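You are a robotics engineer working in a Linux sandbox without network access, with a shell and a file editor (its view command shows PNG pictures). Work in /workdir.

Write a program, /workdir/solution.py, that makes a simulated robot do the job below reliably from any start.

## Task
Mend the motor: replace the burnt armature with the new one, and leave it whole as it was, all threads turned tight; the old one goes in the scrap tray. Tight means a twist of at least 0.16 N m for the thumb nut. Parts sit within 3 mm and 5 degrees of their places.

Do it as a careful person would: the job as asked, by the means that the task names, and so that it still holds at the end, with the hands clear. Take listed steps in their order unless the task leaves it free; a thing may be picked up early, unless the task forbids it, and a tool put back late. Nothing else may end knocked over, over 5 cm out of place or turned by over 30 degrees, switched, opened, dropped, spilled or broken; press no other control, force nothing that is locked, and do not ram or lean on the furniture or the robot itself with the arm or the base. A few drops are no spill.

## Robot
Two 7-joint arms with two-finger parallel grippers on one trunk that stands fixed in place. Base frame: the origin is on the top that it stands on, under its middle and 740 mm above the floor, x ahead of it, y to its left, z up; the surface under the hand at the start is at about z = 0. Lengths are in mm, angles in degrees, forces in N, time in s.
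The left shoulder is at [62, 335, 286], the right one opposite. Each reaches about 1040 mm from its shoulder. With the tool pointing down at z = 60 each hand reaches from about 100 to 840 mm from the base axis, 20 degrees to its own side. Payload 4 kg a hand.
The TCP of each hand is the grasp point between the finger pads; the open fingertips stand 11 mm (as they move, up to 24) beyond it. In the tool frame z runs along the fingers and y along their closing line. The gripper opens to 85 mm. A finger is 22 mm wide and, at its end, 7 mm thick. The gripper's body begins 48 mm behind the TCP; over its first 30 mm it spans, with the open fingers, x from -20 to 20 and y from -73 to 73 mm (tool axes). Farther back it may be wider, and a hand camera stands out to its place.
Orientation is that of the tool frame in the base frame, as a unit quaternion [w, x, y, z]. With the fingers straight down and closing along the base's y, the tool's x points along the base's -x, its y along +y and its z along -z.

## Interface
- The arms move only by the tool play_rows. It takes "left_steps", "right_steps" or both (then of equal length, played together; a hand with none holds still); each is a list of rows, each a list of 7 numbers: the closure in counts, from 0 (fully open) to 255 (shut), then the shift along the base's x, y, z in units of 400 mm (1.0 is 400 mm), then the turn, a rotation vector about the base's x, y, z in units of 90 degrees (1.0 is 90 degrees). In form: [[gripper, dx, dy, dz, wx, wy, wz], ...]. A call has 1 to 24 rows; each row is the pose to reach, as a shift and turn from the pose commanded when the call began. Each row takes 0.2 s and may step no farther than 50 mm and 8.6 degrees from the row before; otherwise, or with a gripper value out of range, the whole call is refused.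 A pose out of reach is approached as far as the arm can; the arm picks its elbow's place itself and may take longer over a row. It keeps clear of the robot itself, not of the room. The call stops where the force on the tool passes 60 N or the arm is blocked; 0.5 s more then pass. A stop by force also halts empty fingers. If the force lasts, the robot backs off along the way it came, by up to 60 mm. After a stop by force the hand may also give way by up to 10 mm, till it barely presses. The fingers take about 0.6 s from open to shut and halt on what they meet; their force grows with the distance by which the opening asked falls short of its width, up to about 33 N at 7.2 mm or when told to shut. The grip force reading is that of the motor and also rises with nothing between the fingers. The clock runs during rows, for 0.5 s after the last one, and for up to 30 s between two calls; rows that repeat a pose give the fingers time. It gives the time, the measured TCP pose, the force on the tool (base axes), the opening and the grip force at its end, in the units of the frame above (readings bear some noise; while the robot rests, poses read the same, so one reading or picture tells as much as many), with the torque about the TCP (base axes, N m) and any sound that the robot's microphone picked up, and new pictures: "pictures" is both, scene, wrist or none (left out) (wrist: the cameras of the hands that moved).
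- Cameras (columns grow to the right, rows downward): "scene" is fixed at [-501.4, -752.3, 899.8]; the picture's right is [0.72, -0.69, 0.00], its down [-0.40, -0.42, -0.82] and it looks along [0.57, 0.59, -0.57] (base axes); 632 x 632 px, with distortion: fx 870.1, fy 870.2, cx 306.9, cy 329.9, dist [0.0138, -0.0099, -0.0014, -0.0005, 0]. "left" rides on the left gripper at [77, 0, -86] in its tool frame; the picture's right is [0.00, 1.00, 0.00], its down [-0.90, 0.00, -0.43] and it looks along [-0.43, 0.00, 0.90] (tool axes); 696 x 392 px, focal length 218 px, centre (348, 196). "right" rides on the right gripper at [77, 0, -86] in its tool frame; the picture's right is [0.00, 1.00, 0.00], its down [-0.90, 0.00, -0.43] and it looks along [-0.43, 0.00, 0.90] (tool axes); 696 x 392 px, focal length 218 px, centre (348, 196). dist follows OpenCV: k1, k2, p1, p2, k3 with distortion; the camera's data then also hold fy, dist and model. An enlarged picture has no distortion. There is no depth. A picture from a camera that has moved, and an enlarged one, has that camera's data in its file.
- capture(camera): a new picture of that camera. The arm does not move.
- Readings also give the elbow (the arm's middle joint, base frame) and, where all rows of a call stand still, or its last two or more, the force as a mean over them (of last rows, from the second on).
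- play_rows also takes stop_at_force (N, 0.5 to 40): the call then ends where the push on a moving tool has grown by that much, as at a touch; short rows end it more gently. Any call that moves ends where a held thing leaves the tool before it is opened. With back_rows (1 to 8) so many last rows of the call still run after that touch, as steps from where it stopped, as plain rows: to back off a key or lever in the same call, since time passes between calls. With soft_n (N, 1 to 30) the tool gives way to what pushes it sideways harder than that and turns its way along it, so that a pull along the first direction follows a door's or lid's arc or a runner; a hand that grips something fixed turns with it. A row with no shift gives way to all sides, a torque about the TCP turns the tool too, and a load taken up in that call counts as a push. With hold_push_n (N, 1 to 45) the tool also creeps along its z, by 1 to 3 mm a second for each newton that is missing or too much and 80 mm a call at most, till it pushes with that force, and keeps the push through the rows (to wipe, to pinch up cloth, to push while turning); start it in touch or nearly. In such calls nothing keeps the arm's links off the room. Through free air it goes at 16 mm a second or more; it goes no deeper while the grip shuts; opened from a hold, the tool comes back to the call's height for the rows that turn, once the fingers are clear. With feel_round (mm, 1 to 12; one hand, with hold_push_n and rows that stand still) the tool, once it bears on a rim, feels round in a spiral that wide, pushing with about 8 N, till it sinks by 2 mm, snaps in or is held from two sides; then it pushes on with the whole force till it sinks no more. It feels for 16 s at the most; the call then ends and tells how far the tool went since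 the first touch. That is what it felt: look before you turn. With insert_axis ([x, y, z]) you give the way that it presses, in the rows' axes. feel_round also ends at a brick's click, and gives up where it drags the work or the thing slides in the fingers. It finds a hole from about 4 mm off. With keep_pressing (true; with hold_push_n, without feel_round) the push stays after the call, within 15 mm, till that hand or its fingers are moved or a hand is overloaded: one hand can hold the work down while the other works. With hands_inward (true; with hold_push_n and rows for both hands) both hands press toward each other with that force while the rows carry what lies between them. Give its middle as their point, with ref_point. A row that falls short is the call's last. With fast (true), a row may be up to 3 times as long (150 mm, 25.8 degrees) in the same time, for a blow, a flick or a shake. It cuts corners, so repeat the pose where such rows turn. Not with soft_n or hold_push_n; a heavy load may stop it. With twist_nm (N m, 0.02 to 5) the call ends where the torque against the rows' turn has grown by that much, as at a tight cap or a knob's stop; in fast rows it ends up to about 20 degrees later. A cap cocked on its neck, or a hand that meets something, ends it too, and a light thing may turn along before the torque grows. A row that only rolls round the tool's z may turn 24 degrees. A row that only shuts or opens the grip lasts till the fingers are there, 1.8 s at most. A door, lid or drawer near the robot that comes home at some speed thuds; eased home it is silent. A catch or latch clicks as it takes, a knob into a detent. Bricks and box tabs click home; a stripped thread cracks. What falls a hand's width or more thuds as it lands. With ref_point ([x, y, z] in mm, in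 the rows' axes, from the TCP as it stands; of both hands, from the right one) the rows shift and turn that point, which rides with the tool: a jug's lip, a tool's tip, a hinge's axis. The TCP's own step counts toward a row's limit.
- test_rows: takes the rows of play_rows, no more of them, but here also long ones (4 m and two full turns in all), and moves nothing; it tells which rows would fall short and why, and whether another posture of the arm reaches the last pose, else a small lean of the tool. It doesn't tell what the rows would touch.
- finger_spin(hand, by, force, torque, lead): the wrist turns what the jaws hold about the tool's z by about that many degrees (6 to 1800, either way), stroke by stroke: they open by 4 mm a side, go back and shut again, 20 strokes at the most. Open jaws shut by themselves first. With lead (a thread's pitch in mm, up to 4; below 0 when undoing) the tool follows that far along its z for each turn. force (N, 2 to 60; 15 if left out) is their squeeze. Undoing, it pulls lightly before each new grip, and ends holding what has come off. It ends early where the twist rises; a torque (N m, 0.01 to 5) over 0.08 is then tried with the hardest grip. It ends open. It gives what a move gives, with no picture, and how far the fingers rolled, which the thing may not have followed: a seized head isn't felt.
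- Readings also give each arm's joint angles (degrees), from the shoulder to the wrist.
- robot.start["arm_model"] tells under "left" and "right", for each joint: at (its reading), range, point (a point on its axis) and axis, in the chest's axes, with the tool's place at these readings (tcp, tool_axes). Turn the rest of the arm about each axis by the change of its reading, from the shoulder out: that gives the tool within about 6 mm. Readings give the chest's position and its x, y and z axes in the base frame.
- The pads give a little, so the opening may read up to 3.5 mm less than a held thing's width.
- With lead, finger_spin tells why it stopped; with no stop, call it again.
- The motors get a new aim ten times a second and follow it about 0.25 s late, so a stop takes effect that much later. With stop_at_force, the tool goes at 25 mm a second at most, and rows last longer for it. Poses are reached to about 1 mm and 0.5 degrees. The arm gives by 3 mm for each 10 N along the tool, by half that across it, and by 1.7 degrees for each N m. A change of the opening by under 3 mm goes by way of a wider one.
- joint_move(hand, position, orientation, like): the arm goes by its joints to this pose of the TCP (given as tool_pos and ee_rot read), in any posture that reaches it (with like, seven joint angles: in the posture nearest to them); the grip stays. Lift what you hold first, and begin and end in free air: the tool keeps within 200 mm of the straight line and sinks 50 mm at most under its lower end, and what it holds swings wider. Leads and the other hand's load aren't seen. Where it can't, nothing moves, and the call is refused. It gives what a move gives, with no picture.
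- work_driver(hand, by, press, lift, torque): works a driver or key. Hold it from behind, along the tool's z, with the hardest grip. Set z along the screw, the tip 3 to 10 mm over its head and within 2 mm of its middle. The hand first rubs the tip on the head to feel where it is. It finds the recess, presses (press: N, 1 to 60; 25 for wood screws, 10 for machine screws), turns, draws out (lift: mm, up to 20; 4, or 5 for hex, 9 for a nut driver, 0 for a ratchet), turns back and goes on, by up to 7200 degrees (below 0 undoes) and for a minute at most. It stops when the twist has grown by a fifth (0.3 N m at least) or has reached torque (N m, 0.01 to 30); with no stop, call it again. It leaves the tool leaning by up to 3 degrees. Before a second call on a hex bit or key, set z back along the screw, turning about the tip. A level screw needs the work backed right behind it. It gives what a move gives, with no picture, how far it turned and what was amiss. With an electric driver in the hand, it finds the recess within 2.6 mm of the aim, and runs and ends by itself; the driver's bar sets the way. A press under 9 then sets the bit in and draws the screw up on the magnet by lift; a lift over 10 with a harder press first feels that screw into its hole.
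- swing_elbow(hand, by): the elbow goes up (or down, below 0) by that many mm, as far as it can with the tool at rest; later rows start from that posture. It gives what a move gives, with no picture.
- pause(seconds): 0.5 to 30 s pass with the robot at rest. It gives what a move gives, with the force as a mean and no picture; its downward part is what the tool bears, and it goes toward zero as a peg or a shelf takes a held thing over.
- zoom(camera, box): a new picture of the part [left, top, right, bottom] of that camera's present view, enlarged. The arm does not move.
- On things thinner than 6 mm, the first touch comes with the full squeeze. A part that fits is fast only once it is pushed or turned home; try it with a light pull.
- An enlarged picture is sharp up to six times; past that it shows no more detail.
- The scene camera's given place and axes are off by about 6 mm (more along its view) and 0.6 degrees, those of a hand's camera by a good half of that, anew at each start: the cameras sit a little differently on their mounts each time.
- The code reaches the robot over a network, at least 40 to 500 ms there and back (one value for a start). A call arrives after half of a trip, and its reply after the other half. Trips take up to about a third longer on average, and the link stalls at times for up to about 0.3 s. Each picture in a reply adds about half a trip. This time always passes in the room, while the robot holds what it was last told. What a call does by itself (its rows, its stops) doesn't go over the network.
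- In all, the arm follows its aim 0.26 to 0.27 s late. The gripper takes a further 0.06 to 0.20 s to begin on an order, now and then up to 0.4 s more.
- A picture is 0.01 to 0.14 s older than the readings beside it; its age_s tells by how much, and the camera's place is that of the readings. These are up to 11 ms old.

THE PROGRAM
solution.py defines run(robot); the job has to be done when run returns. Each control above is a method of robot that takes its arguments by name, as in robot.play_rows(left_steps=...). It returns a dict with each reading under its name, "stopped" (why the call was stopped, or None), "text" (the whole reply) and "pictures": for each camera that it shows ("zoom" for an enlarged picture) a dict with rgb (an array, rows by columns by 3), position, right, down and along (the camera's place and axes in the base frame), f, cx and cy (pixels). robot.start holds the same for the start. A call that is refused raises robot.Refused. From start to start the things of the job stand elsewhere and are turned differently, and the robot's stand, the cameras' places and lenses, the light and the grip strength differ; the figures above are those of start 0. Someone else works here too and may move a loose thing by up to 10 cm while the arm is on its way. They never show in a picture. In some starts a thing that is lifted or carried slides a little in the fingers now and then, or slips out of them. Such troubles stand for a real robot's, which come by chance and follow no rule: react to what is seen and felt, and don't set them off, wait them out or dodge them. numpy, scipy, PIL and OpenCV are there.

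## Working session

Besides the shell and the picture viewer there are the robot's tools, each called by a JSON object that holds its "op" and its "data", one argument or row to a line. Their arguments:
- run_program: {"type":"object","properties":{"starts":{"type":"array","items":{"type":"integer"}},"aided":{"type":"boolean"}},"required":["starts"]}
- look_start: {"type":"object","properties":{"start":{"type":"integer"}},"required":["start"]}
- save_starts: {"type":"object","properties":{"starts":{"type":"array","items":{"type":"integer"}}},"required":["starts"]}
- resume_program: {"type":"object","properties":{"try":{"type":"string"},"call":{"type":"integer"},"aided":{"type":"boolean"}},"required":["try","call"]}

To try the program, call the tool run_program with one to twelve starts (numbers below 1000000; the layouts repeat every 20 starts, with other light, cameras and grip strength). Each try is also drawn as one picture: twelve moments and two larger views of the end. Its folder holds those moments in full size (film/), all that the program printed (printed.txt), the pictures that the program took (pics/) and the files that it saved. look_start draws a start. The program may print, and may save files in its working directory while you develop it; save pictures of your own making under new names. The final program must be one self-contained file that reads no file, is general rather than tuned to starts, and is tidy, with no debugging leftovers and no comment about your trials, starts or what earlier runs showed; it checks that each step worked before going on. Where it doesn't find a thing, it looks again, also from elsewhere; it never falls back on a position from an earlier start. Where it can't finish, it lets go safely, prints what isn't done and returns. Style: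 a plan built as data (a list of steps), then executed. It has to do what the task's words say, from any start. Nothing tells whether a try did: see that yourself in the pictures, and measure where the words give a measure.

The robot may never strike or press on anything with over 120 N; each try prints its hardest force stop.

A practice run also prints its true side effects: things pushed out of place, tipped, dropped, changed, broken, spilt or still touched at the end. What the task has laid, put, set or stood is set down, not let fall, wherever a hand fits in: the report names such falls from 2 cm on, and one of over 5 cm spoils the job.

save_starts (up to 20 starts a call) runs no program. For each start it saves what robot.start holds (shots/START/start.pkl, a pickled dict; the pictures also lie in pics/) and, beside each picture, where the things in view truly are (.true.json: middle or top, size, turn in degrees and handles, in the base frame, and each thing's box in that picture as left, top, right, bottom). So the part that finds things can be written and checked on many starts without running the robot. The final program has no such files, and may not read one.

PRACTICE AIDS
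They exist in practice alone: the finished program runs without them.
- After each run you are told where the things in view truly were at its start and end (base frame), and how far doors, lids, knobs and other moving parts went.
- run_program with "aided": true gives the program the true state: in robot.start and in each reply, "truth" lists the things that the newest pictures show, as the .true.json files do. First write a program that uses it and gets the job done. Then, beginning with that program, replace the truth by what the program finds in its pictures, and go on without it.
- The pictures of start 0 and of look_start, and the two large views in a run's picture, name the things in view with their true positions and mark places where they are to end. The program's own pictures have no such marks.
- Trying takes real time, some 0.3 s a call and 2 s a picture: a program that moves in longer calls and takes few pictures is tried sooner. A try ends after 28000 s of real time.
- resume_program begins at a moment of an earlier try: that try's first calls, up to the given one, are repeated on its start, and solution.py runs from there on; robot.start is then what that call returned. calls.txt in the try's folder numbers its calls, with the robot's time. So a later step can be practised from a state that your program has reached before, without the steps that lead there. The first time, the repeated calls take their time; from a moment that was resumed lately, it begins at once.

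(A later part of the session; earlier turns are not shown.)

View /tmp/h.png

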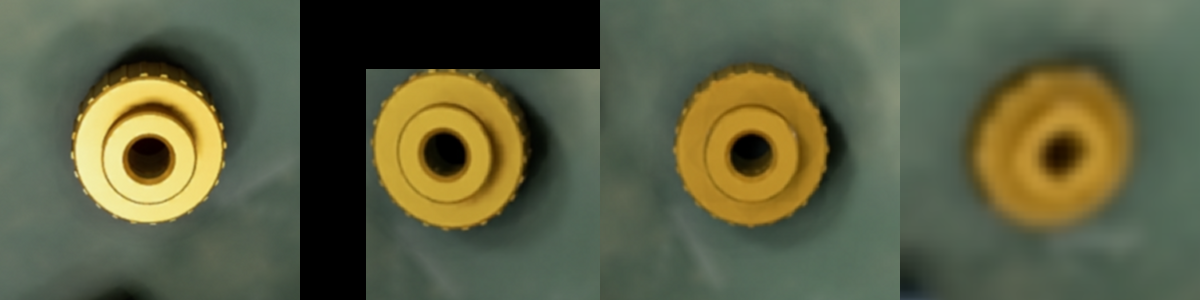

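```bash
cd /workdir && cat dev/build.sh && wc -l dev/*.py && cat dev/p1_motion.py
```

```text
#!/bin/bash
cd /workdir && cat dev/p1_motion.py dev/p2_vision.py dev/p3_job.py "$@" > solution.py && python3 -m py_compile solution.py && wc -l solution.py
    68 dev/base.py
    47 dev/hook.py
    46 dev/lab.py
    16 dev/mont.py
   274 dev/p1_motion.py
   214 dev/p2_vision.py
   732 dev/p3_job.py
   565 dev/p3_old.py
    20 dev/slides.py
  1078 dev/sol_016.py
  1090 dev/sol_017.py
    28 dev/t_carry.py
    22 dev/t_drop.py
    33 dev/t_slip.py
    24 dev/t_stand.py
    16 dev/t_swing.py
    15 dev/tight.py
  4288 total
"""Mend the motor: swap the burnt armature for the new one and close the motor up again.

Lengths are in mm, angles in degrees, forces in N, twists in N m, all in the base frame.
"""
from dataclasses import dataclass
from functools import partial
from typing import Callable

import cv2
import numpy as np
from scipy.ndimage import distance_transform_edt
from scipy.optimize import least_squares
from scipy.spatial.transform import Rotation

X, Y, Z, YAW = range(4)
UP = np.array([0.0, 0.0, 1.0])


class Setback(Exception):
    """A step did not work; the step may be begun again."""


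def wrap(angle, period=360.0):
    """The smallest turn that does the same as angle to a thing that looks the same after each period."""
    return (angle + period / 2) % period - period / 2


def bearing(vector):
    return float(np.degrees(np.arctan2(vector[1], vector[0])))


def level(angle):
    """The level unit vector with this bearing."""
    return np.array([np.cos(np.radians(angle)), np.sin(np.radians(angle)), 0.0])


def at_height(point, z):
    return np.array([point[0], point[1], z], float)


def apart(a, b):
    """The level distance between two points."""
    return float(np.hypot(a[0] - b[0], a[1] - b[1]))


def turned(angle):
    return Rotation.from_euler("z", angle, degrees=True)


def tool_turn(heading, lean=0.0):
    """The tool pointing down with its camera toward heading, the fingers leaning that way by lean."""
    cos, sin = np.cos(np.radians(lean)), np.sin(np.radians(lean))
    x, z = cos * level(heading) + sin * UP, sin * level(heading) - cos * UP
    return Rotation.from_matrix(np.column_stack([x, np.cross(z, x), z]))


def in_camera(points, tcp, tool_axes, mount):
    """The points in the axes (right, down, along) of a camera; mount is its place and rotation vector on the tool."""
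    return ((points - tcp) @ tool_axes - mount[:3]) @ Rotation.from_rotvec(mount[3:], degrees=True).as_matrix()


# ---------------------------------------------------------------------------------------------
# The arms
# ---------------------------------------------------------------------------------------------

WRIST_TO_TCP = 309.5
FULL_GAP = 85.0
ROLL_RANGE = 140.0      # how far the last joint is used, either way
ROLL_STEP = 12.0        # per row; the last joint does this alone, faster rolls swing the elbow
HIGH = 380.0            # a TCP height above everything on the bench
PARKED_JOINTS = [-10.0, 13.0, 0.0, 78.0, 0.0, 89.0, 0.0]


class Link:
    """The robot with its newest readings."""

    def __init__(self, robot):
        self.robot = robot
        self.reading = robot.start

    def call(self, control, **arguments):
        reply = getattr(self.robot, control)(**arguments)
        if "left_tool_pos" in reply:
            self.reading = reply
        return reply


class Arm:
    """One arm, moved by absolute poses. aim and aim_turn follow the pose that is commanded."""

    def __init__(self, link, side):
        self.link, self.side = link, side
        self.sign = 1.0 if side == "right" else -1.0
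        points = np.array(link.robot.start["arm_model"][side]["point"], float)
        self.shoulder = at_height(points[0], points[1][2]) + link.reading["chest position"]
        self.opening = self.gap
        self.aim, self.aim_turn = self.pos, self.turn
        self.camera = link.robot.start["pictures"][side]
        axes = Rotation.from_matrix(np.transpose([self.camera[name] for name in ("right", "down", "along")]))
        self.mount = np.append(self.turn.inv().apply(self.camera["position"] - self.pos),
                               (self.turn.inv() * axes).as_rotvec(degrees=True))

    def read(self, name):
        return np.array(self.link.reading[f"{self.side}_{name}"], float)

    @property
    def pos(self):
        return self.read("tool_pos")

    @property
    def turn(self):
        return Rotation.from_quat(self.read("ee_rot")[[1, 2, 3, 0]])

    @property
    def gap(self):
        return float(self.read("finger_gap"))

    @property
    def force(self):
        mean = f"{self.side}_mean force" in self.link.reading
        return self.read("mean force" if mean else "contact_force")

    @property
    def heading(self):
        return bearing(self.aim_turn.apply([0, 1, 0])) + 90.0

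    def azimuth(self, point):
        return bearing(np.subtract(point[:2], self.shoulder[:2]))

    def roll(self, point, heading):
        """About how far the last joint is from its middle in this pose."""
        return wrap(heading - self.azimuth(point))

    def toward(self, point, nearest, farthest, z):
        """The place at height z over point, or as near to that as these distances from the shoulder allow."""
        out = np.clip(apart(point, self.shoulder), nearest, farthest)
        return at_height(self.shoulder + out * level(self.azimuth(point)), z)

    def reaches(self, point, heading, lean=0.0):
        wrist = point - tool_turn(heading, lean).apply([0, 0, WRIST_TO_TCP])
        return (268 < np.linalg.norm(wrist - self.shoulder) < 712 and apart(wrist, self.shoulder) > 190
                and abs(self.roll(wrist, heading)) <= ROLL_RANGE)

    def play(self, poses, **options):
        """Plays (opening, position, turn) rows. Returns why they were stopped, or None."""
        for first in range(0, len(poses), 24):
            part = poses[first:first + 24]
            rows, before = [], np.zeros(3)
            for opening, point, turn in part:
                swing = (turn * self.aim_turn.inv()).as_rotvec(degrees=True)
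                if np.linalg.norm(swing - before) > 180:
                    swing *= 1 - 360 / np.linalg.norm(swing)
                before = swing
                rows.append([float(np.clip(255 * (1 - opening / FULL_GAP), 0, 255)),
                             *((point - self.aim) / 400).tolist(), *(swing / 90).tolist()])
            reply = self.link.call("play_rows", **{f"{self.side}_steps": rows}, **options)
            self.opening, end, end_turn = part[-1]
            stopped = reply["stopped"]
            fell_short = "out of reach" in reply["text"] and np.linalg.norm(self.pos - end) > 3
            if stopped and "on the row's line" in stopped:
                way = (end - self.aim) / max(np.linalg.norm(end - self.aim), 1e-9)
                self.aim = self.aim + way * (way @ (self.pos - self.aim))
                if (end_turn * self.aim_turn.inv()).magnitude() > 1e-3:
                    self.aim_turn = self.turn
            elif stopped or fell_short or "hold_push_n" in options:
                self.aim, self.aim_turn = self.pos, self.turn
            else:
                self.aim, self.aim_turn = end, end_turn
            if stopped and "left the tool" in stopped:
                raise Setback(f"what the {self.side} hand held has slipped out")
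            if fell_short and not stopped:
                raise Setback(f"the {self.side} arm fell short of its aim")
            if stopped:
                return stopped
        return None

    def line(self, point, step=25.0, turn=None, **options):
        """A straight move, in rows of at most step."""
        point, start, start_turn = np.asarray(point, float), self.aim, self.aim_turn
        swing = np.zeros(3) if turn is None else (turn * start_turn.inv()).as_rotvec()
        count = max(np.linalg.norm(point - start) / step, np.degrees(np.linalg.norm(swing)) / 6, 1)
        shares = np.linspace(0, 1, int(np.ceil(count)) + 1)[1:]
        return self.play([(self.opening, start + (point - start) * share,
                           Rotation.from_rotvec(swing * share) * start_turn) for share in shares], **options)

    def go(self, point, step=25.0, turn=None):
        """A straight move through free air."""
        if self.line(point, step, turn):
            raise Setback(f"the {self.side} hand met something on its way")

    def feel(self, z, force, step=1.5):
        """Goes straight up or down to z, or till it touches something. Tells whether it did."""
        return bool(self.line(at_height(self.aim, z), step, stop_at_force=force))

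    def rise(self, z, step=25.0):
        if self.aim[Z] < z:
            self.go(at_height(self.aim, z), step)

    def travel(self, point, heading, lean=0.0, step=40.0):
        """Swings round the shoulder to a pose, with a soft start and end."""
        def polar(where, way, tilt):
            return np.array([self.azimuth(where), apart(where, self.shoulder), where[Z], self.roll(where, way), tilt])

        def pose(values):
            azimuth, radius, z, roll, tilt = values
            return self.opening, at_height(self.shoulder + radius * level(azimuth), z), tool_turn(azimuth + roll, tilt)

        tilt_now = np.degrees(np.arcsin(self.aim_turn.apply([1, 0, 0])[2]))
        start, end = polar(self.aim, self.heading, tilt_now), polar(point, heading, lean)
        change = end - start
        length = np.linalg.norm([np.radians(change[0]) * max(start[1], end[1]), change[1], change[2]])
        angle = np.hypot(change[0] + change[3], change[4])
        count = int(np.ceil(1.3 * max(length / step, angle / 7.5, 1)))
        speeds = np.minimum(1, np.minimum(np.arange(count) + 0.5, count - 0.5 - np.arange(count)) / (0.2 * count))
        poses = [pose(start + change * share) for share in np.cumsum(speeds) / speeds.sum()]
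        if self.play(poses):
            raise Setback(f"the {self.side} hand met something on its way")
        self.trim()

    def withdraw(self, length):
        """Draws a leaning hand back along its fingers, then up, and sets it upright."""
        self.go(self.aim - self.aim_turn.apply([0, 0, length]), 10)
        self.rise(220)
        self.travel(self.toward(self.aim, 260, 520, 260), self.heading)

    def trim(self):
        """The joints stick a little, so no one reading gives the commanded pose: leans toward each."""
        self.aim = self.aim + 0.35 * (self.pos - self.aim)
        self.aim_turn = Rotation.from_rotvec(0.35 * (self.turn * self.aim_turn.inv()).as_rotvec()) * self.aim_turn

    def align(self, point, within=0.45):
        """Brings the measured TCP over point. The joints stick, so small errors are taken by halves."""
        for _ in range(5):
            miss = apart(self.pos, point)
            if miss < within:
                break
            self.go(self.aim + at_height(point - self.pos, 0) * max(0.5, 1 - 0.5 / miss), 5)
        self.aim = at_height(self.pos, self.aim[Z])

    def grip(self, opening):
        self.play([(opening, self.aim, self.aim_turn)])

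    def rolling(self, opening, roll, lift=0.0):
        """The rows that turn the last joint to roll on the spot, rising by lift meanwhile."""
        start = self.roll(self.aim, self.heading)
        shares = np.linspace(0, 1, int(np.ceil(abs(roll - start) / ROLL_STEP)) + 1)[1:]
        return [(opening, self.aim + lift * share * UP, turned((roll - start) * share) * self.aim_turn)
                for share in shares]

    def look(self, point, radius):
        """An enlarged picture of what lies within radius of point."""
        local = in_camera(point, self.pos, self.turn.as_matrix(), self.mount)
        size = np.array(self.camera["rgb"].shape[1::-1])
        middle = self.camera["f"] * local[:2] / local[Z] + [self.camera["cx"], self.camera["cy"]]
        half = max(self.camera["f"] * radius * np.linalg.norm(local) / local[Z] ** 2, 25)
        middle = np.clip(middle, 10, size - 10)
        box = np.append(np.maximum(middle - half, 0), np.minimum(middle + half, size))
        reply = self.link.call("zoom", camera=self.side, box=[int(edge) for edge in box])
        return View(reply["pictures"]["zoom"], self)

    def park(self):
        """Draws the hand up and takes it aside by the joints, which sets the elbow upright again."""
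        azimuth = -10.0 * self.sign
        point = at_height(self.shoulder + 410 * level(azimuth), HIGH)
        if np.linalg.norm(self.pos - point) < 10:
            return
        self.rise(260, 40)
        self.travel(self.toward(self.aim, 260, 480, HIGH), self.heading)
        try:
            self.link.call("joint_move", hand=self.side, position=point.tolist(), like=PARKED_JOINTS,
                           orientation=tool_turn(azimuth).as_quat()[[3, 0, 1, 2]].tolist())
            self.aim, self.aim_turn = self.pos, self.turn
        except self.link.robot.Refused:
            self.travel(point, azimuth)
```

```bash
cd /workdir && cat dev/p2_vision.py
```

```text
# ---------------------------------------------------------------------------------------------
# Seeing. A pose is [x, y, z, yaw] of a thing's foot.
# ---------------------------------------------------------------------------------------------

MOUNT_STIFFNESS = np.array([0.4, 0.4, 0.4, 6, 6, 6])     # how far the given place of a camera is trusted


def pose_at(point, yaw=0.0):
    return np.array([point[X], point[Y], point[Z], yaw], float)


def placed(pose, points):
    return turned(pose[YAW]).apply(points) + pose[:3]


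def circle(radius, z, x=0.0, y=0.0, count=32, arc=(0, 360)):
    """Edge points, each with its direction: rows of [x, y, z, dx, dy, dz]."""
    angles = np.linspace(*arc, 2 * count + 1)[1::2]
    return np.array([[*(radius * level(angle) + [x, y, z]), *level(angle + 90)] for angle in angles])


def segment(start, end, count):
    way = np.subtract(end, start) / np.linalg.norm(np.subtract(end, start))
    return np.array([[*point, *way] for point in np.linspace(start, end, count)])


def mirrored(edges, axis):
    flip = np.ones(6)
    flip[[axis, axis + 3]] = -1
    return np.vstack([edges, edges * flip])


def shifted(edges, by):
    return edges + [*by, 0, 0, 0]


def grid(middle, reach, step, z):
    """Level points round middle, as an array of x by y by 3."""
    xs, ys = (middle[k] + step * np.arange(-int(reach[k] / step), int(reach[k] / step) + 1) for k in (X, Y))
    return np.stack(np.broadcast_arrays(xs[:, None], ys[None, :], float(z)), axis=2)


class View:
    """An enlarged picture of a hand's camera (these have no distortion), placed by the tool's reading."""

    def __init__(self, picture, arm):
        self.arm, self.tcp, self.tool_axes = arm, arm.pos, arm.turn.as_matrix()
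        self.focal, self.middle = picture["f"], np.array([picture["cx"], picture["cy"]]) - 0.5
        self.rgb = cv2.GaussianBlur(picture["rgb"].astype(np.float32), (0, 0), 0.8)

    def project(self, points, mount=None):
        local = in_camera(points, self.tcp, self.tool_axes, self.arm.mount if mount is None else mount)
        return self.middle + self.focal * local[..., :2] / np.maximum(local[..., 2:], 1.0)

    def scale(self, point):
        """Pixels to a millimetre there."""
        return self.focal / max(in_camera(point, self.tcp, self.tool_axes, self.arm.mount)[Z], 1.0)

    def colours(self, points, grain=0.0):
        """The colours at an array of points, averaged over about grain mm; nan outside the picture."""
        blur = 0.4 * grain * self.scale(points.reshape(-1, 3).mean(axis=0))
        return sample(cv2.GaussianBlur(self.rgb, (0, 0), min(blur, 8)) if blur > 0.5 else self.rgb,
                      self.project(points))

    def tints(self, points, grain):
        """How much redder, brighter and bluer the points look than most of the picture, which is the mat."""
        ratios = np.log((self.colours(points, grain) + 4) / (np.median(self.rgb[::4, ::4], axis=(0, 1)) + 4))
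        red, green, blue = np.moveaxis(ratios, -1, 0)
        return red - green, green, blue - green

    def shows_mat(self, points):
        redder, brighter, bluer = self.tints(points, 3.0)
        return (redder < 0.17) & (redder + bluer < 0.14) & (bluer > -0.25) & (brighter < 0.5) & (brighter > -1.2)

    def edge_field(self, points, step):
        """On a level grid: how surely there is an edge, as a complex number with twice its bearing."""
        rgb = self.colours(points, step)
        along_x, along_y = (cv2.Sobel(rgb, cv2.CV_32F, k, 1 - k, scale=1 / 8) for k in (0, 1))
        slope = along_x + 1j * along_y
        weight = 1 / ((np.abs(slope) ** 2).sum(axis=2) + (4 + 2 * step) ** 2)
        return (weight * (slope ** 2).sum(axis=2)).astype(np.complex64)

    def match_edges(self, pose, edges, reach):
        """For each edge point: the strongest edge within reach across it, its normal and its weight."""
        points, ways = placed(pose, edges[:, :3]), turned(pose[YAW]).apply(edges[:, 3:])
        pixels = self.project(points)
        along = self.project(points + 0.1 * ways) - pixels
        normals = along[:, ::-1] * [-1, 1] / np.linalg.norm(along, axis=1, keepdims=True)
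        scale = self.scale(points.mean(axis=0))
        span = int(4 * max(reach * scale, 2.0)) + 3
        offsets = np.arange(-span, span + 1) / 4
        profiles = sample(self.rgb, pixels[:, None] + offsets[None, :, None] * normals[:, None])
        slopes = np.nan_to_num(np.linalg.norm(profiles[:, 6:] - profiles[:, :-6], axis=2)) / 1.5
        best = slopes.argmax(axis=1)
        inside = (best > 0) & (best < slopes.shape[1] - 1) & ~np.isnan(profiles).any(axis=(1, 2))
        weights = inside * np.clip((slopes.max(axis=1) - 2) / 8, 0, 1)
        return pixels + offsets[3 + best, None] * normals, normals / scale, weights

    def misses(self, pose, edges, match, mount=None):
        """How far the edge points lie beside their matches, in mm."""
        targets, normals, _ = match
        return ((self.project(placed(pose, edges[:, :3]), mount) - targets) * normals).sum(axis=1)


def sample(image, pixels):
    return cv2.remap(image, pixels.astype(np.float32), None, cv2.INTER_LINEAR,
                     borderMode=cv2.BORDER_CONSTANT, borderValue=[np.nan] * 3)


def warm(view, points, step):
    """How surely the points show brass, copper or red."""
    return np.clip((view.tints(points, step)[0] - 0.1) / 0.2, 0, 1)


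def unlike_mat(view, points, step):
    """How surely the points show something other than the mat."""
    return np.where(np.isnan(view.colours(points, step)[..., 0]), np.nan, ~view.shows_mat(points))


@dataclass
class Shape:
    """How a thing looks in its own frame: its edges, and spots that have a tint."""
    edges: np.ndarray
    spots: np.ndarray = None
    tint: Callable = warm


def search(views, shape, middle, reach, step, yaws=(0.0,), avoid=()):
    """The level pose within reach of middle where the shape shows best in the views, and its score (1 at most)."""
    edges, spots = shape.edges, np.empty((0, 6)) if shape.spots is None else shape.spots
    margin = int(np.linalg.norm(np.vstack([edges, spots])[:, :2], axis=1).max() / step) + 2
    places = grid(middle, reach, step, middle[Z])
    rows, columns = places.shape[:2]

    def layer(field, z):
        """A field at this height, as a mean over the views that show each place."""
        wide = np.array([rows // 2 + margin + 0.5, columns // 2 + margin + 0.5]) * step
        values = np.array([field(view, grid(middle, wide, step, middle[Z] + z), step) for view in views])
        counts = np.maximum((~np.isnan(values)).sum(axis=0), min(len(views), 2))
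        return np.nansum(values, axis=0) / counts.astype(np.float32)

    def mean_over(points, yaw, fields, factors):
        cells = np.rint(turned(yaw).apply(points[:, :3])[:, :2] / step).astype(int) + margin
        return sum((fields[z][i:i + rows, j:j + columns] * factor).real
                   for (i, j), z, factor in zip(cells, points[:, Z], factors)) / len(points)

    edge_layers = {z: layer(View.edge_field, z) for z in set(edges[:, Z])}
    tint_layers = {z: layer(shape.tint, z) for z in set(spots[:, Z])}
    best = (None, -np.inf)
    for yaw in yaws:
        ways = turned(yaw).apply(edges[:, 3:])
        score = mean_over(edges, yaw, edge_layers, ((ways[:, Y] + 1j * ways[:, X]) ** 2).astype(np.complex64))
        if len(spots):
            score *= mean_over(spots, yaw, tint_layers, np.ones(len(spots), np.float32))
        for point in avoid:
            score[np.linalg.norm(places[..., :2] - point[:2], axis=2) < 15] = -1
        peak = np.unravel_index(score.argmax(), score.shape)
        if score[peak] > best[1]:
            best = (pose_at(places[peak], yaw), float(score[peak]))
    return best


def search_heights(views, shape, middle, reach, step, yaws):
    """The same for cameras that are not gauged yet, which misjudge heights."""
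    return max((search(views, shape, middle[:3] + lift * UP, reach, step, yaws) for lift in (-10, -5, 0, 5, 10)),
               key=lambda found: found[1])


def refine(views, edges, pose, free, reaches=(1.0, 0.6)):
    """Fits the free parts of the pose to the edges. Returns it with the share of edge points that agree."""
    free = list(free)

    def with_values(values):
        trial = pose.copy()
        trial[free] = values
        return trial

    for reach in reaches:
        matches = [view.match_edges(pose, edges, reach) for view in views]
        start = pose[free]
        fit = least_squares(lambda values: np.concatenate(
            [view.misses(with_values(values), edges, match) * match[2] for view, match in zip(views, matches)]
            + [0.02 * (values - start)]), start, loss="cauchy", f_scale=reach / 3)
        pose = with_values(fit.x)
    agree = [(np.abs(view.misses(pose, edges, match)) < reaches[-1] / 2) & (match[2] > 0.2)
             for view, match in zip(views, matches)]
    return pose, float(np.mean(agree))


def fit_mount(views, shape, pose):
    """Finds how a camera sits on its hand, and the level pose of a thing that all its views show.

    Returns the mount, the pose and the share of edge points that agree.
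    """
    given, edges = views[0].arm.mount, shape.edges
    matches = []
    for view in views:
        seen, _ = search_heights([view], shape, pose, (16, 16), 0.7, pose[YAW] + np.arange(-6, 7, 2))
        seen, _ = refine([view], edges, seen, (X, Y, Z, YAW), (2.0, 1.2, 0.8))
        matches.append(view.match_edges(seen, edges, 0.6))
    weights = np.concatenate([match[2] for match in matches])

    def level_pose(values):
        return pose_at([values[6], values[7], pose[Z]], values[8])

    def misses(values):
        return np.concatenate([view.misses(level_pose(values), edges, match, values[:6])
                               for view, match in zip(views, matches)])

    values = least_squares(lambda trial: np.append(weights * misses(trial), MOUNT_STIFFNESS * (trial[:6] - given)),
                           np.append(given, pose[[X, Y, YAW]])).x
    return values[:6], level_pose(values), float(np.mean((np.abs(misses(values)) < 0.6) & (weights > 0.2)))
```

```bash
cd /workdir && sed -n 1,420p dev/p3_job.py
```

```text
# ---------------------------------------------------------------------------------------------
# The things of the job
# ---------------------------------------------------------------------------------------------

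STUD_OFFSET, STUD_TOP, MOTOR_TOP = 36.0, 143.0, 146.0
BRACKET_SEAT, NUT_SEAT, ARMATURE_SEAT = 122.0, 132.0, 16.0
NUT_LOOSE = 138.5       # the foot of a nut that rests on the start of the thread
THREAD_PITCH = 1.0
TIGHT = 0.25            # well over the 0.16 asked for
TRAY_HALF, TRAY_RIM, TRAY_FLOOR = np.array([85.0, 50.0]), 28.0, 4.0
SHAFT_RADIUS, CORE_RADIUS = 4.0, 17.5
CORE_END, PINCH = 22.0, 97.0    # from an armature's tip: where its core begins, and where the pads hold it
CORE_MIDDLE = 52.0              # where they take a lying one

NUT_EDGES = np.vstack([circle(11.9, 14), circle(3.45, 14, count=20)])
BOSS_EDGES = np.vstack([circle(10.7, 14), circle(8.45, 14), circle(4.7, 14, count=20)])
BRACKET_EDGES = np.vstack([BOSS_EDGES, mirrored(circle(3.4, 10, STUD_OFFSET, count=20), X),
                           mirrored(segment((-45, 13, 10), (45, 13, 10), 20), Y),
                           mirrored(segment((48, -10, 10), (48, 10, 10), 8), X)])
ARMATURE_EDGES = np.vstack([circle(11.3, 103.7, count=40), circle(3.95, 117, count=20)])
LYING_EDGES = shifted(mirrored(np.vstack(      # round the middle of its core, with x toward the tip
    [segment((-start, radius, 0), (-end, radius, 0), count)
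     for start, end, radius, count in ((2, 12, 3.8, 4), (37, 68, 17, 10), (88, 102, 11, 7), (107, 116, 3.8, 4))]
    + [segment((-along, 0.7, radius - 0.2), (-along, 4.5, radius - 0.4), 4)
       for along, radius in ((34.5, 17), (69.5, 17), (103.7, 11))]), Y), (CORE_MIDDLE, 0, CORE_RADIUS))

MOTOR = Shape(np.vstack([mirrored(shifted(NUT_EDGES, (STUD_OFFSET, 0, NUT_SEAT)), X),
                         shifted(BOSS_EDGES, (0, 0, BRACKET_SEAT)),
                         mirrored(segment((-22, 13, NUT_SEAT), (22, 13, NUT_SEAT), 12), Y)]))
TRAY = Shape(np.vstack([mirrored(segment((-70, 49, TRAY_RIM), (70, 49, TRAY_RIM), 28), Y),
                        mirrored(segment((84, -35, TRAY_RIM), (84, 35, TRAY_RIM), 20), X)]),
             mirrored(mirrored(segment((10, 35, 15), (70, 35, 15), 5), X), Y))


@dataclass(eq=False)
class Kind:
    """A sort of part, in one way of resting."""
    edges: np.ndarray
    spots: np.ndarray       # points on it that show its tint
    period: float           # it looks the same after this turn; 0 if it is round
    height: float
    radius: float
    grip_z: float           # the TCP's height over its foot
    width: float            # between the pads
    entry: float = 0.0      # the height of its foot where it begins to enter its seat
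    push: float = 0.0       # what it takes to seat it
    leeway: float = 0.9     # how far to either side of its edges they are looked for

    @property
    def free(self):
        """What there is to measure of its pose."""
        return (X, Y, YAW) if self.period else (X, Y)

    def look(self, arm, pose, reach):
        low, high = self.edges[:, :3].min(axis=0), self.edges[:, :3].max(axis=0)
        return arm.look(placed(pose, (low + high) / 2), (high - low).max() / 2 + reach + 6)

    def measure(self, view, pose, reach):
        """Its pose in the view, if it is within reach of the given one; else None."""
        yaws = pose[YAW] + (np.arange(-9, 9.1, 1.5) if self.period else np.zeros(1))
        pose, _ = search([view], Shape(self.edges), pose, (reach, reach), 0.5, yaws)
        pose, agree = refine([view], self.edges, pose, self.free, (1.3 * self.leeway, self.leeway))
        return pose if agree > 0.55 else None


NUT = Kind(NUT_EDGES, circle(8, 14, count=8), period=0, height=14, radius=12, grip_z=28, width=23.6,
           entry=STUD_TOP, push=4)
BRACKET = Kind(BRACKET_EDGES, mirrored(segment((15, 0, 10), (28, 0, 10), 4), X), period=180, height=14, radius=50,
               grip_z=25, width=26, entry=STUD_TOP, push=6)
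ARMATURE = Kind(ARMATURE_EDGES, np.vstack([circle(8, 103.7, count=8), circle(13, 78, count=8)]), period=0,
                height=118, radius=18, grip_z=112, width=22.7, entry=95, push=10)
LYING = Kind(LYING_EDGES, np.vstack([segment((-49, 0, 29), (-22, 0, 29), 6), segment((21, 0, 31), (28, 0, 31), 2)]),
             period=360, height=35, radius=60, grip_z=30.5, width=34.5, leeway=1.8)


@dataclass(eq=False)
class Part:
    name: str
    kinds: tuple                # the ways in which it may rest, the proper one first
    tint: Callable
    kind: Kind = None
    home: np.ndarray = None     # its pose in the whole motor
    pose: np.ndarray = None     # where it was last seen or put
    lost: bool = False
    holder: Arm = None
    in_hand: float = 0.0        # its yaw from the holder's heading
    below: float = 0.0          # its foot under the holder's TCP

    def __post_init__(self):
        self.kind = self.kinds[0]

    @property
    def on_bench(self):
        return not self.holder and not self.lost and self.pose is not None and self.pose[Z] <= TRAY_FLOOR

    @property
    def top(self):
        return self.pose[:3] + self.kind.height * UP

    @property
    def carry_z(self):
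        return MOTOR_TOP + 16 + self.kind.grip_z


def pinch_point(tip, heading, tilt):
    """Where an armature is pinched while it lies over by tilt, away from heading, having stood upright on tip.

    It rocks first on the rim of its shaft, then on the rim of its core.
    """
    sin, cos = np.sin(np.radians(tilt)), np.cos(np.radians(tilt))
    rims = [(PINCH, SHAFT_RADIUS, SHAFT_RADIUS),
            (PINCH - CORE_END, CORE_RADIUS, SHAFT_RADIUS + np.hypot(CORE_END, CORE_RADIUS - SHAFT_RADIUS))]
    height, back = max((along * cos + radius * sin, pivot + along * sin - radius * cos)
                       for along, radius, pivot in rims)
    return tip - back * level(heading) + height * UP


def tipping_point(tip, heading, lean, tilt):
    """The TCP for that, with the tool leaning toward heading."""
    return pinch_point(tip, heading, tilt) - tool_turn(heading, lean).apply([0, 0, ARMATURE.grip_z - PINCH])


# ---------------------------------------------------------------------------------------------
# Room for the hand
# ---------------------------------------------------------------------------------------------

BENCH_MIDDLE, BENCH_REACH, CELL = np.array([250.0, 0.0, 0.0]), (220.0, 420.0), 5.0


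def column(point, radius, top):
    """Points on the outside of an upright cylinder."""
    return np.vstack([circle(radius, z, point[X], point[Y], count=12)[:, :3] for z in np.arange(top, 0, -15)])


def crowding(obstacles, point, turn, kind):
    """How much the obstacle points crowd the hand, open round a part, in this pose; 0 if they are all well clear."""
    local = turn.inv().apply(obstacles[np.linalg.norm(obstacles - point, axis=1) < 330] - point)
    pad = kind.width / 2 + 8
    boxes = [(-kind.radius, kind.radius, pad + 10, 24), (-20, 20, pad + 20, 6), (-20, 20, pad + 34, -8),
             (-40, 40, 73, -40), (0, 100, 35, -62)]     # in the tool's axes: x from and to, y either way, z up to
    distance = np.min([np.linalg.norm(np.maximum(0, [np.maximum(back - local[:, X], local[:, X] - front),
                                                     np.abs(local[:, Y]) - half, local[:, Z] - end]), axis=0)
                       for back, front, half, end in boxes], axis=0)
    return float((np.maximum(0, 1 - distance / 20) ** 3).sum())


class Bench:
    """What stands where, as last seen."""

    def __init__(self):
        self.cells = grid(BENCH_MIDDLE, BENCH_REACH, CELL, 0.0)
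        self.heights = np.zeros(self.cells.shape[:2])
        self.motor = self.tray = None
        self.nuts = [Part("first nut", (NUT,), warm), Part("second nut", (NUT,), warm)]
        self.bracket = Part("end bracket", (BRACKET,), unlike_mat)
        self.burnt = Part("burnt armature", (ARMATURE, LYING), unlike_mat)
        self.new = Part("new armature", (ARMATURE, LYING), warm)
        self.parts = [*self.nuts, self.bracket, self.burnt, self.new]

    def set_motor(self, pose):
        self.motor = pose
        seats = [(self.nuts[0], -STUD_OFFSET, NUT_SEAT), (self.nuts[1], STUD_OFFSET, NUT_SEAT),
                 (self.bracket, 0, BRACKET_SEAT), (self.burnt, 0, ARMATURE_SEAT), (self.new, 0, ARMATURE_SEAT)]
        for part, along, z in seats:
            part.home = pose_at(placed(pose, [along, 0, z]), pose[YAW])
            if part is not self.new:
                part.pose = part.home

    def held_by(self, arm):
        return next((part for part in self.parts if part.holder is arm), None)

    def loose(self, but=None):
        return [part for part in self.parts if part.on_bench and part is not but]

    def within(self, point, radius):
        return np.linalg.norm(self.cells[..., :2] - point[:2], axis=2) < radius

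    def in_tray(self, points, margin=0.0):
        local = (points[..., :3] - self.tray[:3]) @ turned(self.tray[YAW]).as_matrix()
        return (np.abs(local[..., :2]) < TRAY_HALF + margin).all(axis=-1)

    def carve(self, views):
        """Heights from several views: nothing stands where any of them sees through to the mat."""
        self.heights[:] = 0
        standing = np.ones(self.heights.shape, bool)
        for z in range(0, 260, 20):
            standing &= ~np.any([view.shows_mat(self.cells + z * UP) for view in views], axis=0)
            self.heights += 20 * standing
        self.heights[self.within(self.motor, 62)] = 40
        self.heights[self.in_tray(self.cells, 8)] = 1

    def obstacles(self, target):
        """Points on everything that the hand must miss when it goes for the target part."""
        heights = np.where(self.within(target.pose, target.kind.radius + 14), 0, self.heights)[::2, ::2]
        points = [self.cells[::2, ::2][heights >= z] + z * UP for z in range(20, 261, 20)]
        points += [column((0, 0), 55, 400), column(self.motor, 30, 96), placed(self.tray, TRAY.edges[:, :3])]
        points += [column(nut.home, 10, STUD_TOP) for nut in self.nuts]
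        points += [column(part.pose, CORE_RADIUS, part.top[Z]) if part.kind is ARMATURE
                   else placed(part.pose, part.kind.edges[::4, :3]) for part in self.loose(target)]
        return np.vstack(points)

    def free_spot(self, arm, part):
        """Bare mat near the motor, with room for the part and the hand. The best is kept for the bracket."""
        taken, tall = self.heights > 0, (self.heights > 90) | self.within(self.motor, 45)
        for other in self.loose():
            taken |= self.within(other.pose, other.kind.radius)
            if other.kind is ARMATURE:
                tall |= self.within(other.pose, 25)
        if part.kind is NUT and not self.bracket.on_bench:
            taken |= self.within(self.free_spot(arm, self.bracket), BRACKET.radius)
        room = np.minimum(distance_transform_edt(~taken) * CELL - part.kind.radius,
                          (distance_transform_edt(~tall) * CELL - 45) / 2)
        merit = np.minimum(room, 30) - 0.04 * np.linalg.norm(self.cells - self.motor[:3], axis=2)
        reach = np.linalg.norm(self.cells[..., :2] - arm.shoulder[:2], axis=2)
        central = (self.cells[..., X] >= 175) & (self.cells[..., X] <= 360) & (np.abs(self.cells[..., Y]) <= 310)
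        merit[(reach < 290) | (reach > 600) | ~central] = -np.inf
        return self.cells[np.unravel_index(merit.argmax(), merit.shape)]


# ---------------------------------------------------------------------------------------------
# The job
# ---------------------------------------------------------------------------------------------

STROKE = 120.0          # a stroke on a nut runs from this far on one side of the wrist's middle to the other
STROKE_LEAD = 2 * STROKE / 360 * THREAD_PITCH
NUT_OPENING = NUT.width + 11
LIGHT_GRIP = ARMATURE.width - 3.5       # lets an armature swivel between the pads
HOVER = MOTOR_TOP + 44                  # a TCP height at which empty fingers clear the motor
LOOKOUT = 300.0                         # one at which they clear everything
OUTLOOKS = [((310, -250), (253, -50), (253, 150)), ((230, 190), (320, 30), (330, -140), (340, -330)),
            ((200, -100), (170, 40), (150, 200))]
SIDEWAYS = np.arange(-105, 106, 15)     # the rolls of the wrist that are tried for setting a part down
ATTEMPTS = 6


class Job:
    def __init__(self, robot):
        self.link = Link(robot)
        self.right, self.left = Arm(self.link, "right"), Arm(self.link, "left")
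        self.bench = Bench()

    def use(self, arm):
        """Clears the other arm away."""
        (self.left if arm is self.right else self.right).park()
        return arm

    # Finding things

    def outlooks(self):
        """Sets of pictures of the whole bench, each from other places than the one before."""
        arm = self.use(self.right)
        if not self.bench.held_by(arm):
            arm.park()
        for places in OUTLOOKS:
            views = []
            for place in places:
                arm.travel(at_height(place, 340), 0.0)
                views.append(arm.look(at_height(place, 0), 225))
            yield views

    def find_motor(self):
        for views in self.outlooks():
            pose, score = search_heights(views, MOTOR, BENCH_MIDDLE, BENCH_REACH, 2.0, np.arange(0, 180, 4))
            if score > 0.45:
                self.bench.set_motor(pose_at(at_height(pose, 0), pose[YAW]))
                return
        raise Setback("the motor is not to be seen")

    def gauge(self, arm):
        """Measures the motor, and with it how this arm's camera sits."""
        motor, views = self.bench.motor, []
        self.use(arm).rise(LOOKOUT)
        for roll, z, back in ((-125, 310, 100), (-90, 185, 0), (-35, 210, 60), (30, 185, 0), (100, 300, 90)):
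            heading = arm.azimuth(motor) + roll
            arm.travel(at_height(motor[:3] - back * level(heading), z), heading)
            views.append(arm.look(at_height(motor, MOTOR_TOP - 6), 56))
        mount, pose, agree = fit_mount(views, MOTOR, motor)
        if agree < 0.7:
            raise Setback("the pictures of the motor don't agree")
        arm.mount = mount
        self.bench.set_motor(pose)

    def surveys(self):
        """The sets of pictures that show the tray; with each, the tray and what else stands about are mapped."""
        for views in self.outlooks():
            tray, score = search(views, TRAY, BENCH_MIDDLE, BENCH_REACH, 2.0, np.arange(0, 180, 2))
            if score > 0.4:
                self.bench.tray = tray
                self.bench.carve(views)
                yield views

    def survey(self):
        if next(self.surveys(), None) is None:
            raise Setback("the tray is not to be seen")

    def guesses(self, part):
        """How and where a part may rest: as it last did, or as the pictures of the bench suggest."""
        last_yaw = 0.0
        if part.pose is not None:
            last_yaw = part.pose[YAW]
            yield part.kind, part.pose
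        for views in self.surveys():
            found = []
            for kind in part.kinds:
                avoid = [other.pose for other in self.bench.loose(part) if other.kind is kind]
                yaws = last_yaw + np.arange(-kind.period / 2, kind.period / 2 + 1, 3)
                for _ in range(2):
                    pose, score = search(views, Shape(kind.edges, kind.spots, part.tint), BENCH_MIDDLE, BENCH_REACH,
                                         1.5, yaws, avoid)
                    avoid.append(pose)
                    found.append((score, kind, pose))
            for score, kind, pose in sorted(found, key=lambda guess: -guess[0]):
                if score > 0.2:
                    yield kind, pose_at(at_height(pose, TRAY_FLOOR * self.bench.in_tray(pose)), pose[YAW])

    def find(self, part):
        """Tries one guess after another with a look from above."""
        arm = self.use(self.right)
        for kind, pose in self.guesses(part):
            arm.rise(LOOKOUT, 40)
            arm.travel(arm.toward(pose, 300, 520, LOOKOUT), arm.azimuth(pose))
            pose = kind.measure(kind.look(arm, pose, 12), pose, 12)
            if pose is not None:
                part.kind, part.pose, part.lost = kind, pose, False
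                return
        raise Setback(f"the {part.name} is not to be seen")

    def sight(self, arm, part, reach):
        """Measures a part that has to be within reach of where it is thought to be."""
        pose = part.kind.measure(part.kind.look(arm, part.pose, reach), part.pose, reach)
        if pose is None:
            part.lost = True
            raise Setback(f"the {part.name} is not where it was")
        part.pose = pose

    def sight_in_hand(self, part):
        """The pose of a held part, which may have slid down between the pads."""
        arm, kind = part.holder, part.kind
        gripped = pose_at(arm.pos - part.below * UP, arm.heading + part.in_hand)
        view = kind.look(arm, gripped, 10)
        pose, _ = search([view], Shape(kind.edges), gripped, (16, 16), 0.5, [gripped[YAW]])
        slid, _ = refine([view], kind.edges, pose, (*kind.free, Z), (2.0, 1.2, 0.9))
        pose = kind.measure(view, slid if slid[Z] < gripped[Z] - 2 else pose, 4)
        if pose is None:
            raise Setback(f"the {part.name} does not sit in the fingers as it should")
        part.below = arm.pos[Z] - pose[Z]
        return pose

    def check_seat(self, arm, part):
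        """Looks whether a part sits where it was put."""
        put = part.pose
        self.sight(arm, part, 5)
        if apart(part.pose, put) > 2.5:
            raise Setback(f"the {part.name} does not sit as it should")

    def check_tray(self, arm):
        tray = self.bench.tray
        _, score = search([arm.look(tray[:3], 110)], TRAY, tray, (6, 6), 1.5, tray[YAW] + np.arange(-4, 5, 2))
        if score < 0.25:
            arm.rise(self.bench.burnt.carry_z)
            self.survey()
            raise Setback("the tray is not where it was")

    # Taking and putting

    def grips(self, arm, part, foot, headings, lean=0.0):
        """(cost, heading) for each heading at which the arm can work on a part there; room for the hand is cheap."""
        obstacles, point = self.bench.obstacles(part), foot[:3] + part.kind.grip_z * UP
        return [(crowding(obstacles, point, tool_turn(heading, lean), part.kind) + abs(arm.roll(point, heading)) / 400,
                 heading) for heading in headings
                if arm.reaches(point, heading, lean) and arm.reaches(at_height(point, part.carry_z), heading)]

    def roomy_heading(self, arm, part, foot, headings, lean=0.0):
        choices = self.grips(arm, part, foot, headings, lean)
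        if not choices:
            raise Setback(f"the place for the {part.name} is out of reach")
        return min(choices)[1]

    def approach(self, part):
        """Brings the better placed hand over a part. What is in the motor is gripped across the studs' line."""
        headings = part.pose[YAW] + np.arange(0, 360, part.kind.period or (15 if part.on_bench else 180))
        choices = []
        for arm in (self.right, self.left):
            for cost, heading in self.grips(arm, part, part.pose, headings):
                if part.kind is BRACKET:
                    cost += 2 * (abs(arm.roll(part.home, heading + part.home[YAW] - part.pose[YAW])) > ROLL_RANGE)
                if arm is self.left:
                    cost += 1000 if part is self.bench.burnt else 1
                choices.append((cost, heading, arm))
        if not choices:
            raise Setback(f"the {part.name} is out of reach")
        _, heading, arm = min(choices, key=lambda choice: choice[0])
        self.use(arm).rise(HOVER)
        arm.opening = part.kind.width + 16
        arm.travel(at_height(part.pose, HOVER), heading)
        return arm

    def reach_round(self, part):
        """Brings open fingers down round a part, looking as they go. Returns their arm."""
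        arm, kind = self.approach(part), part.kind
        self.sight(arm, part, 12)
        twist = wrap(part.pose[YAW] - arm.heading, 180) if kind.period else 0.0
        arm.go(part.top + 32 * UP, turn=turned(twist) * arm.aim_turn)
        arm.align(part.pose[:3], 1.5)
        self.sight(arm, part, 4)
        if arm.feel(part.pose[Z] + kind.grip_z, 6.0, 4.0):
            raise Setback(f"the hand met something at the {part.name}")
        self.sight(arm, part, 4)
        arm.align(part.pose[:3])
        arm.grip(kind.width + 4)
        return arm

    def take(self, part):
        """Grips a part where it rests, and lifts it. Returns the arm that holds it."""
        if part.holder:
            return part.holder
        arm = self.reach_round(part)
        arm.grip(0)
```

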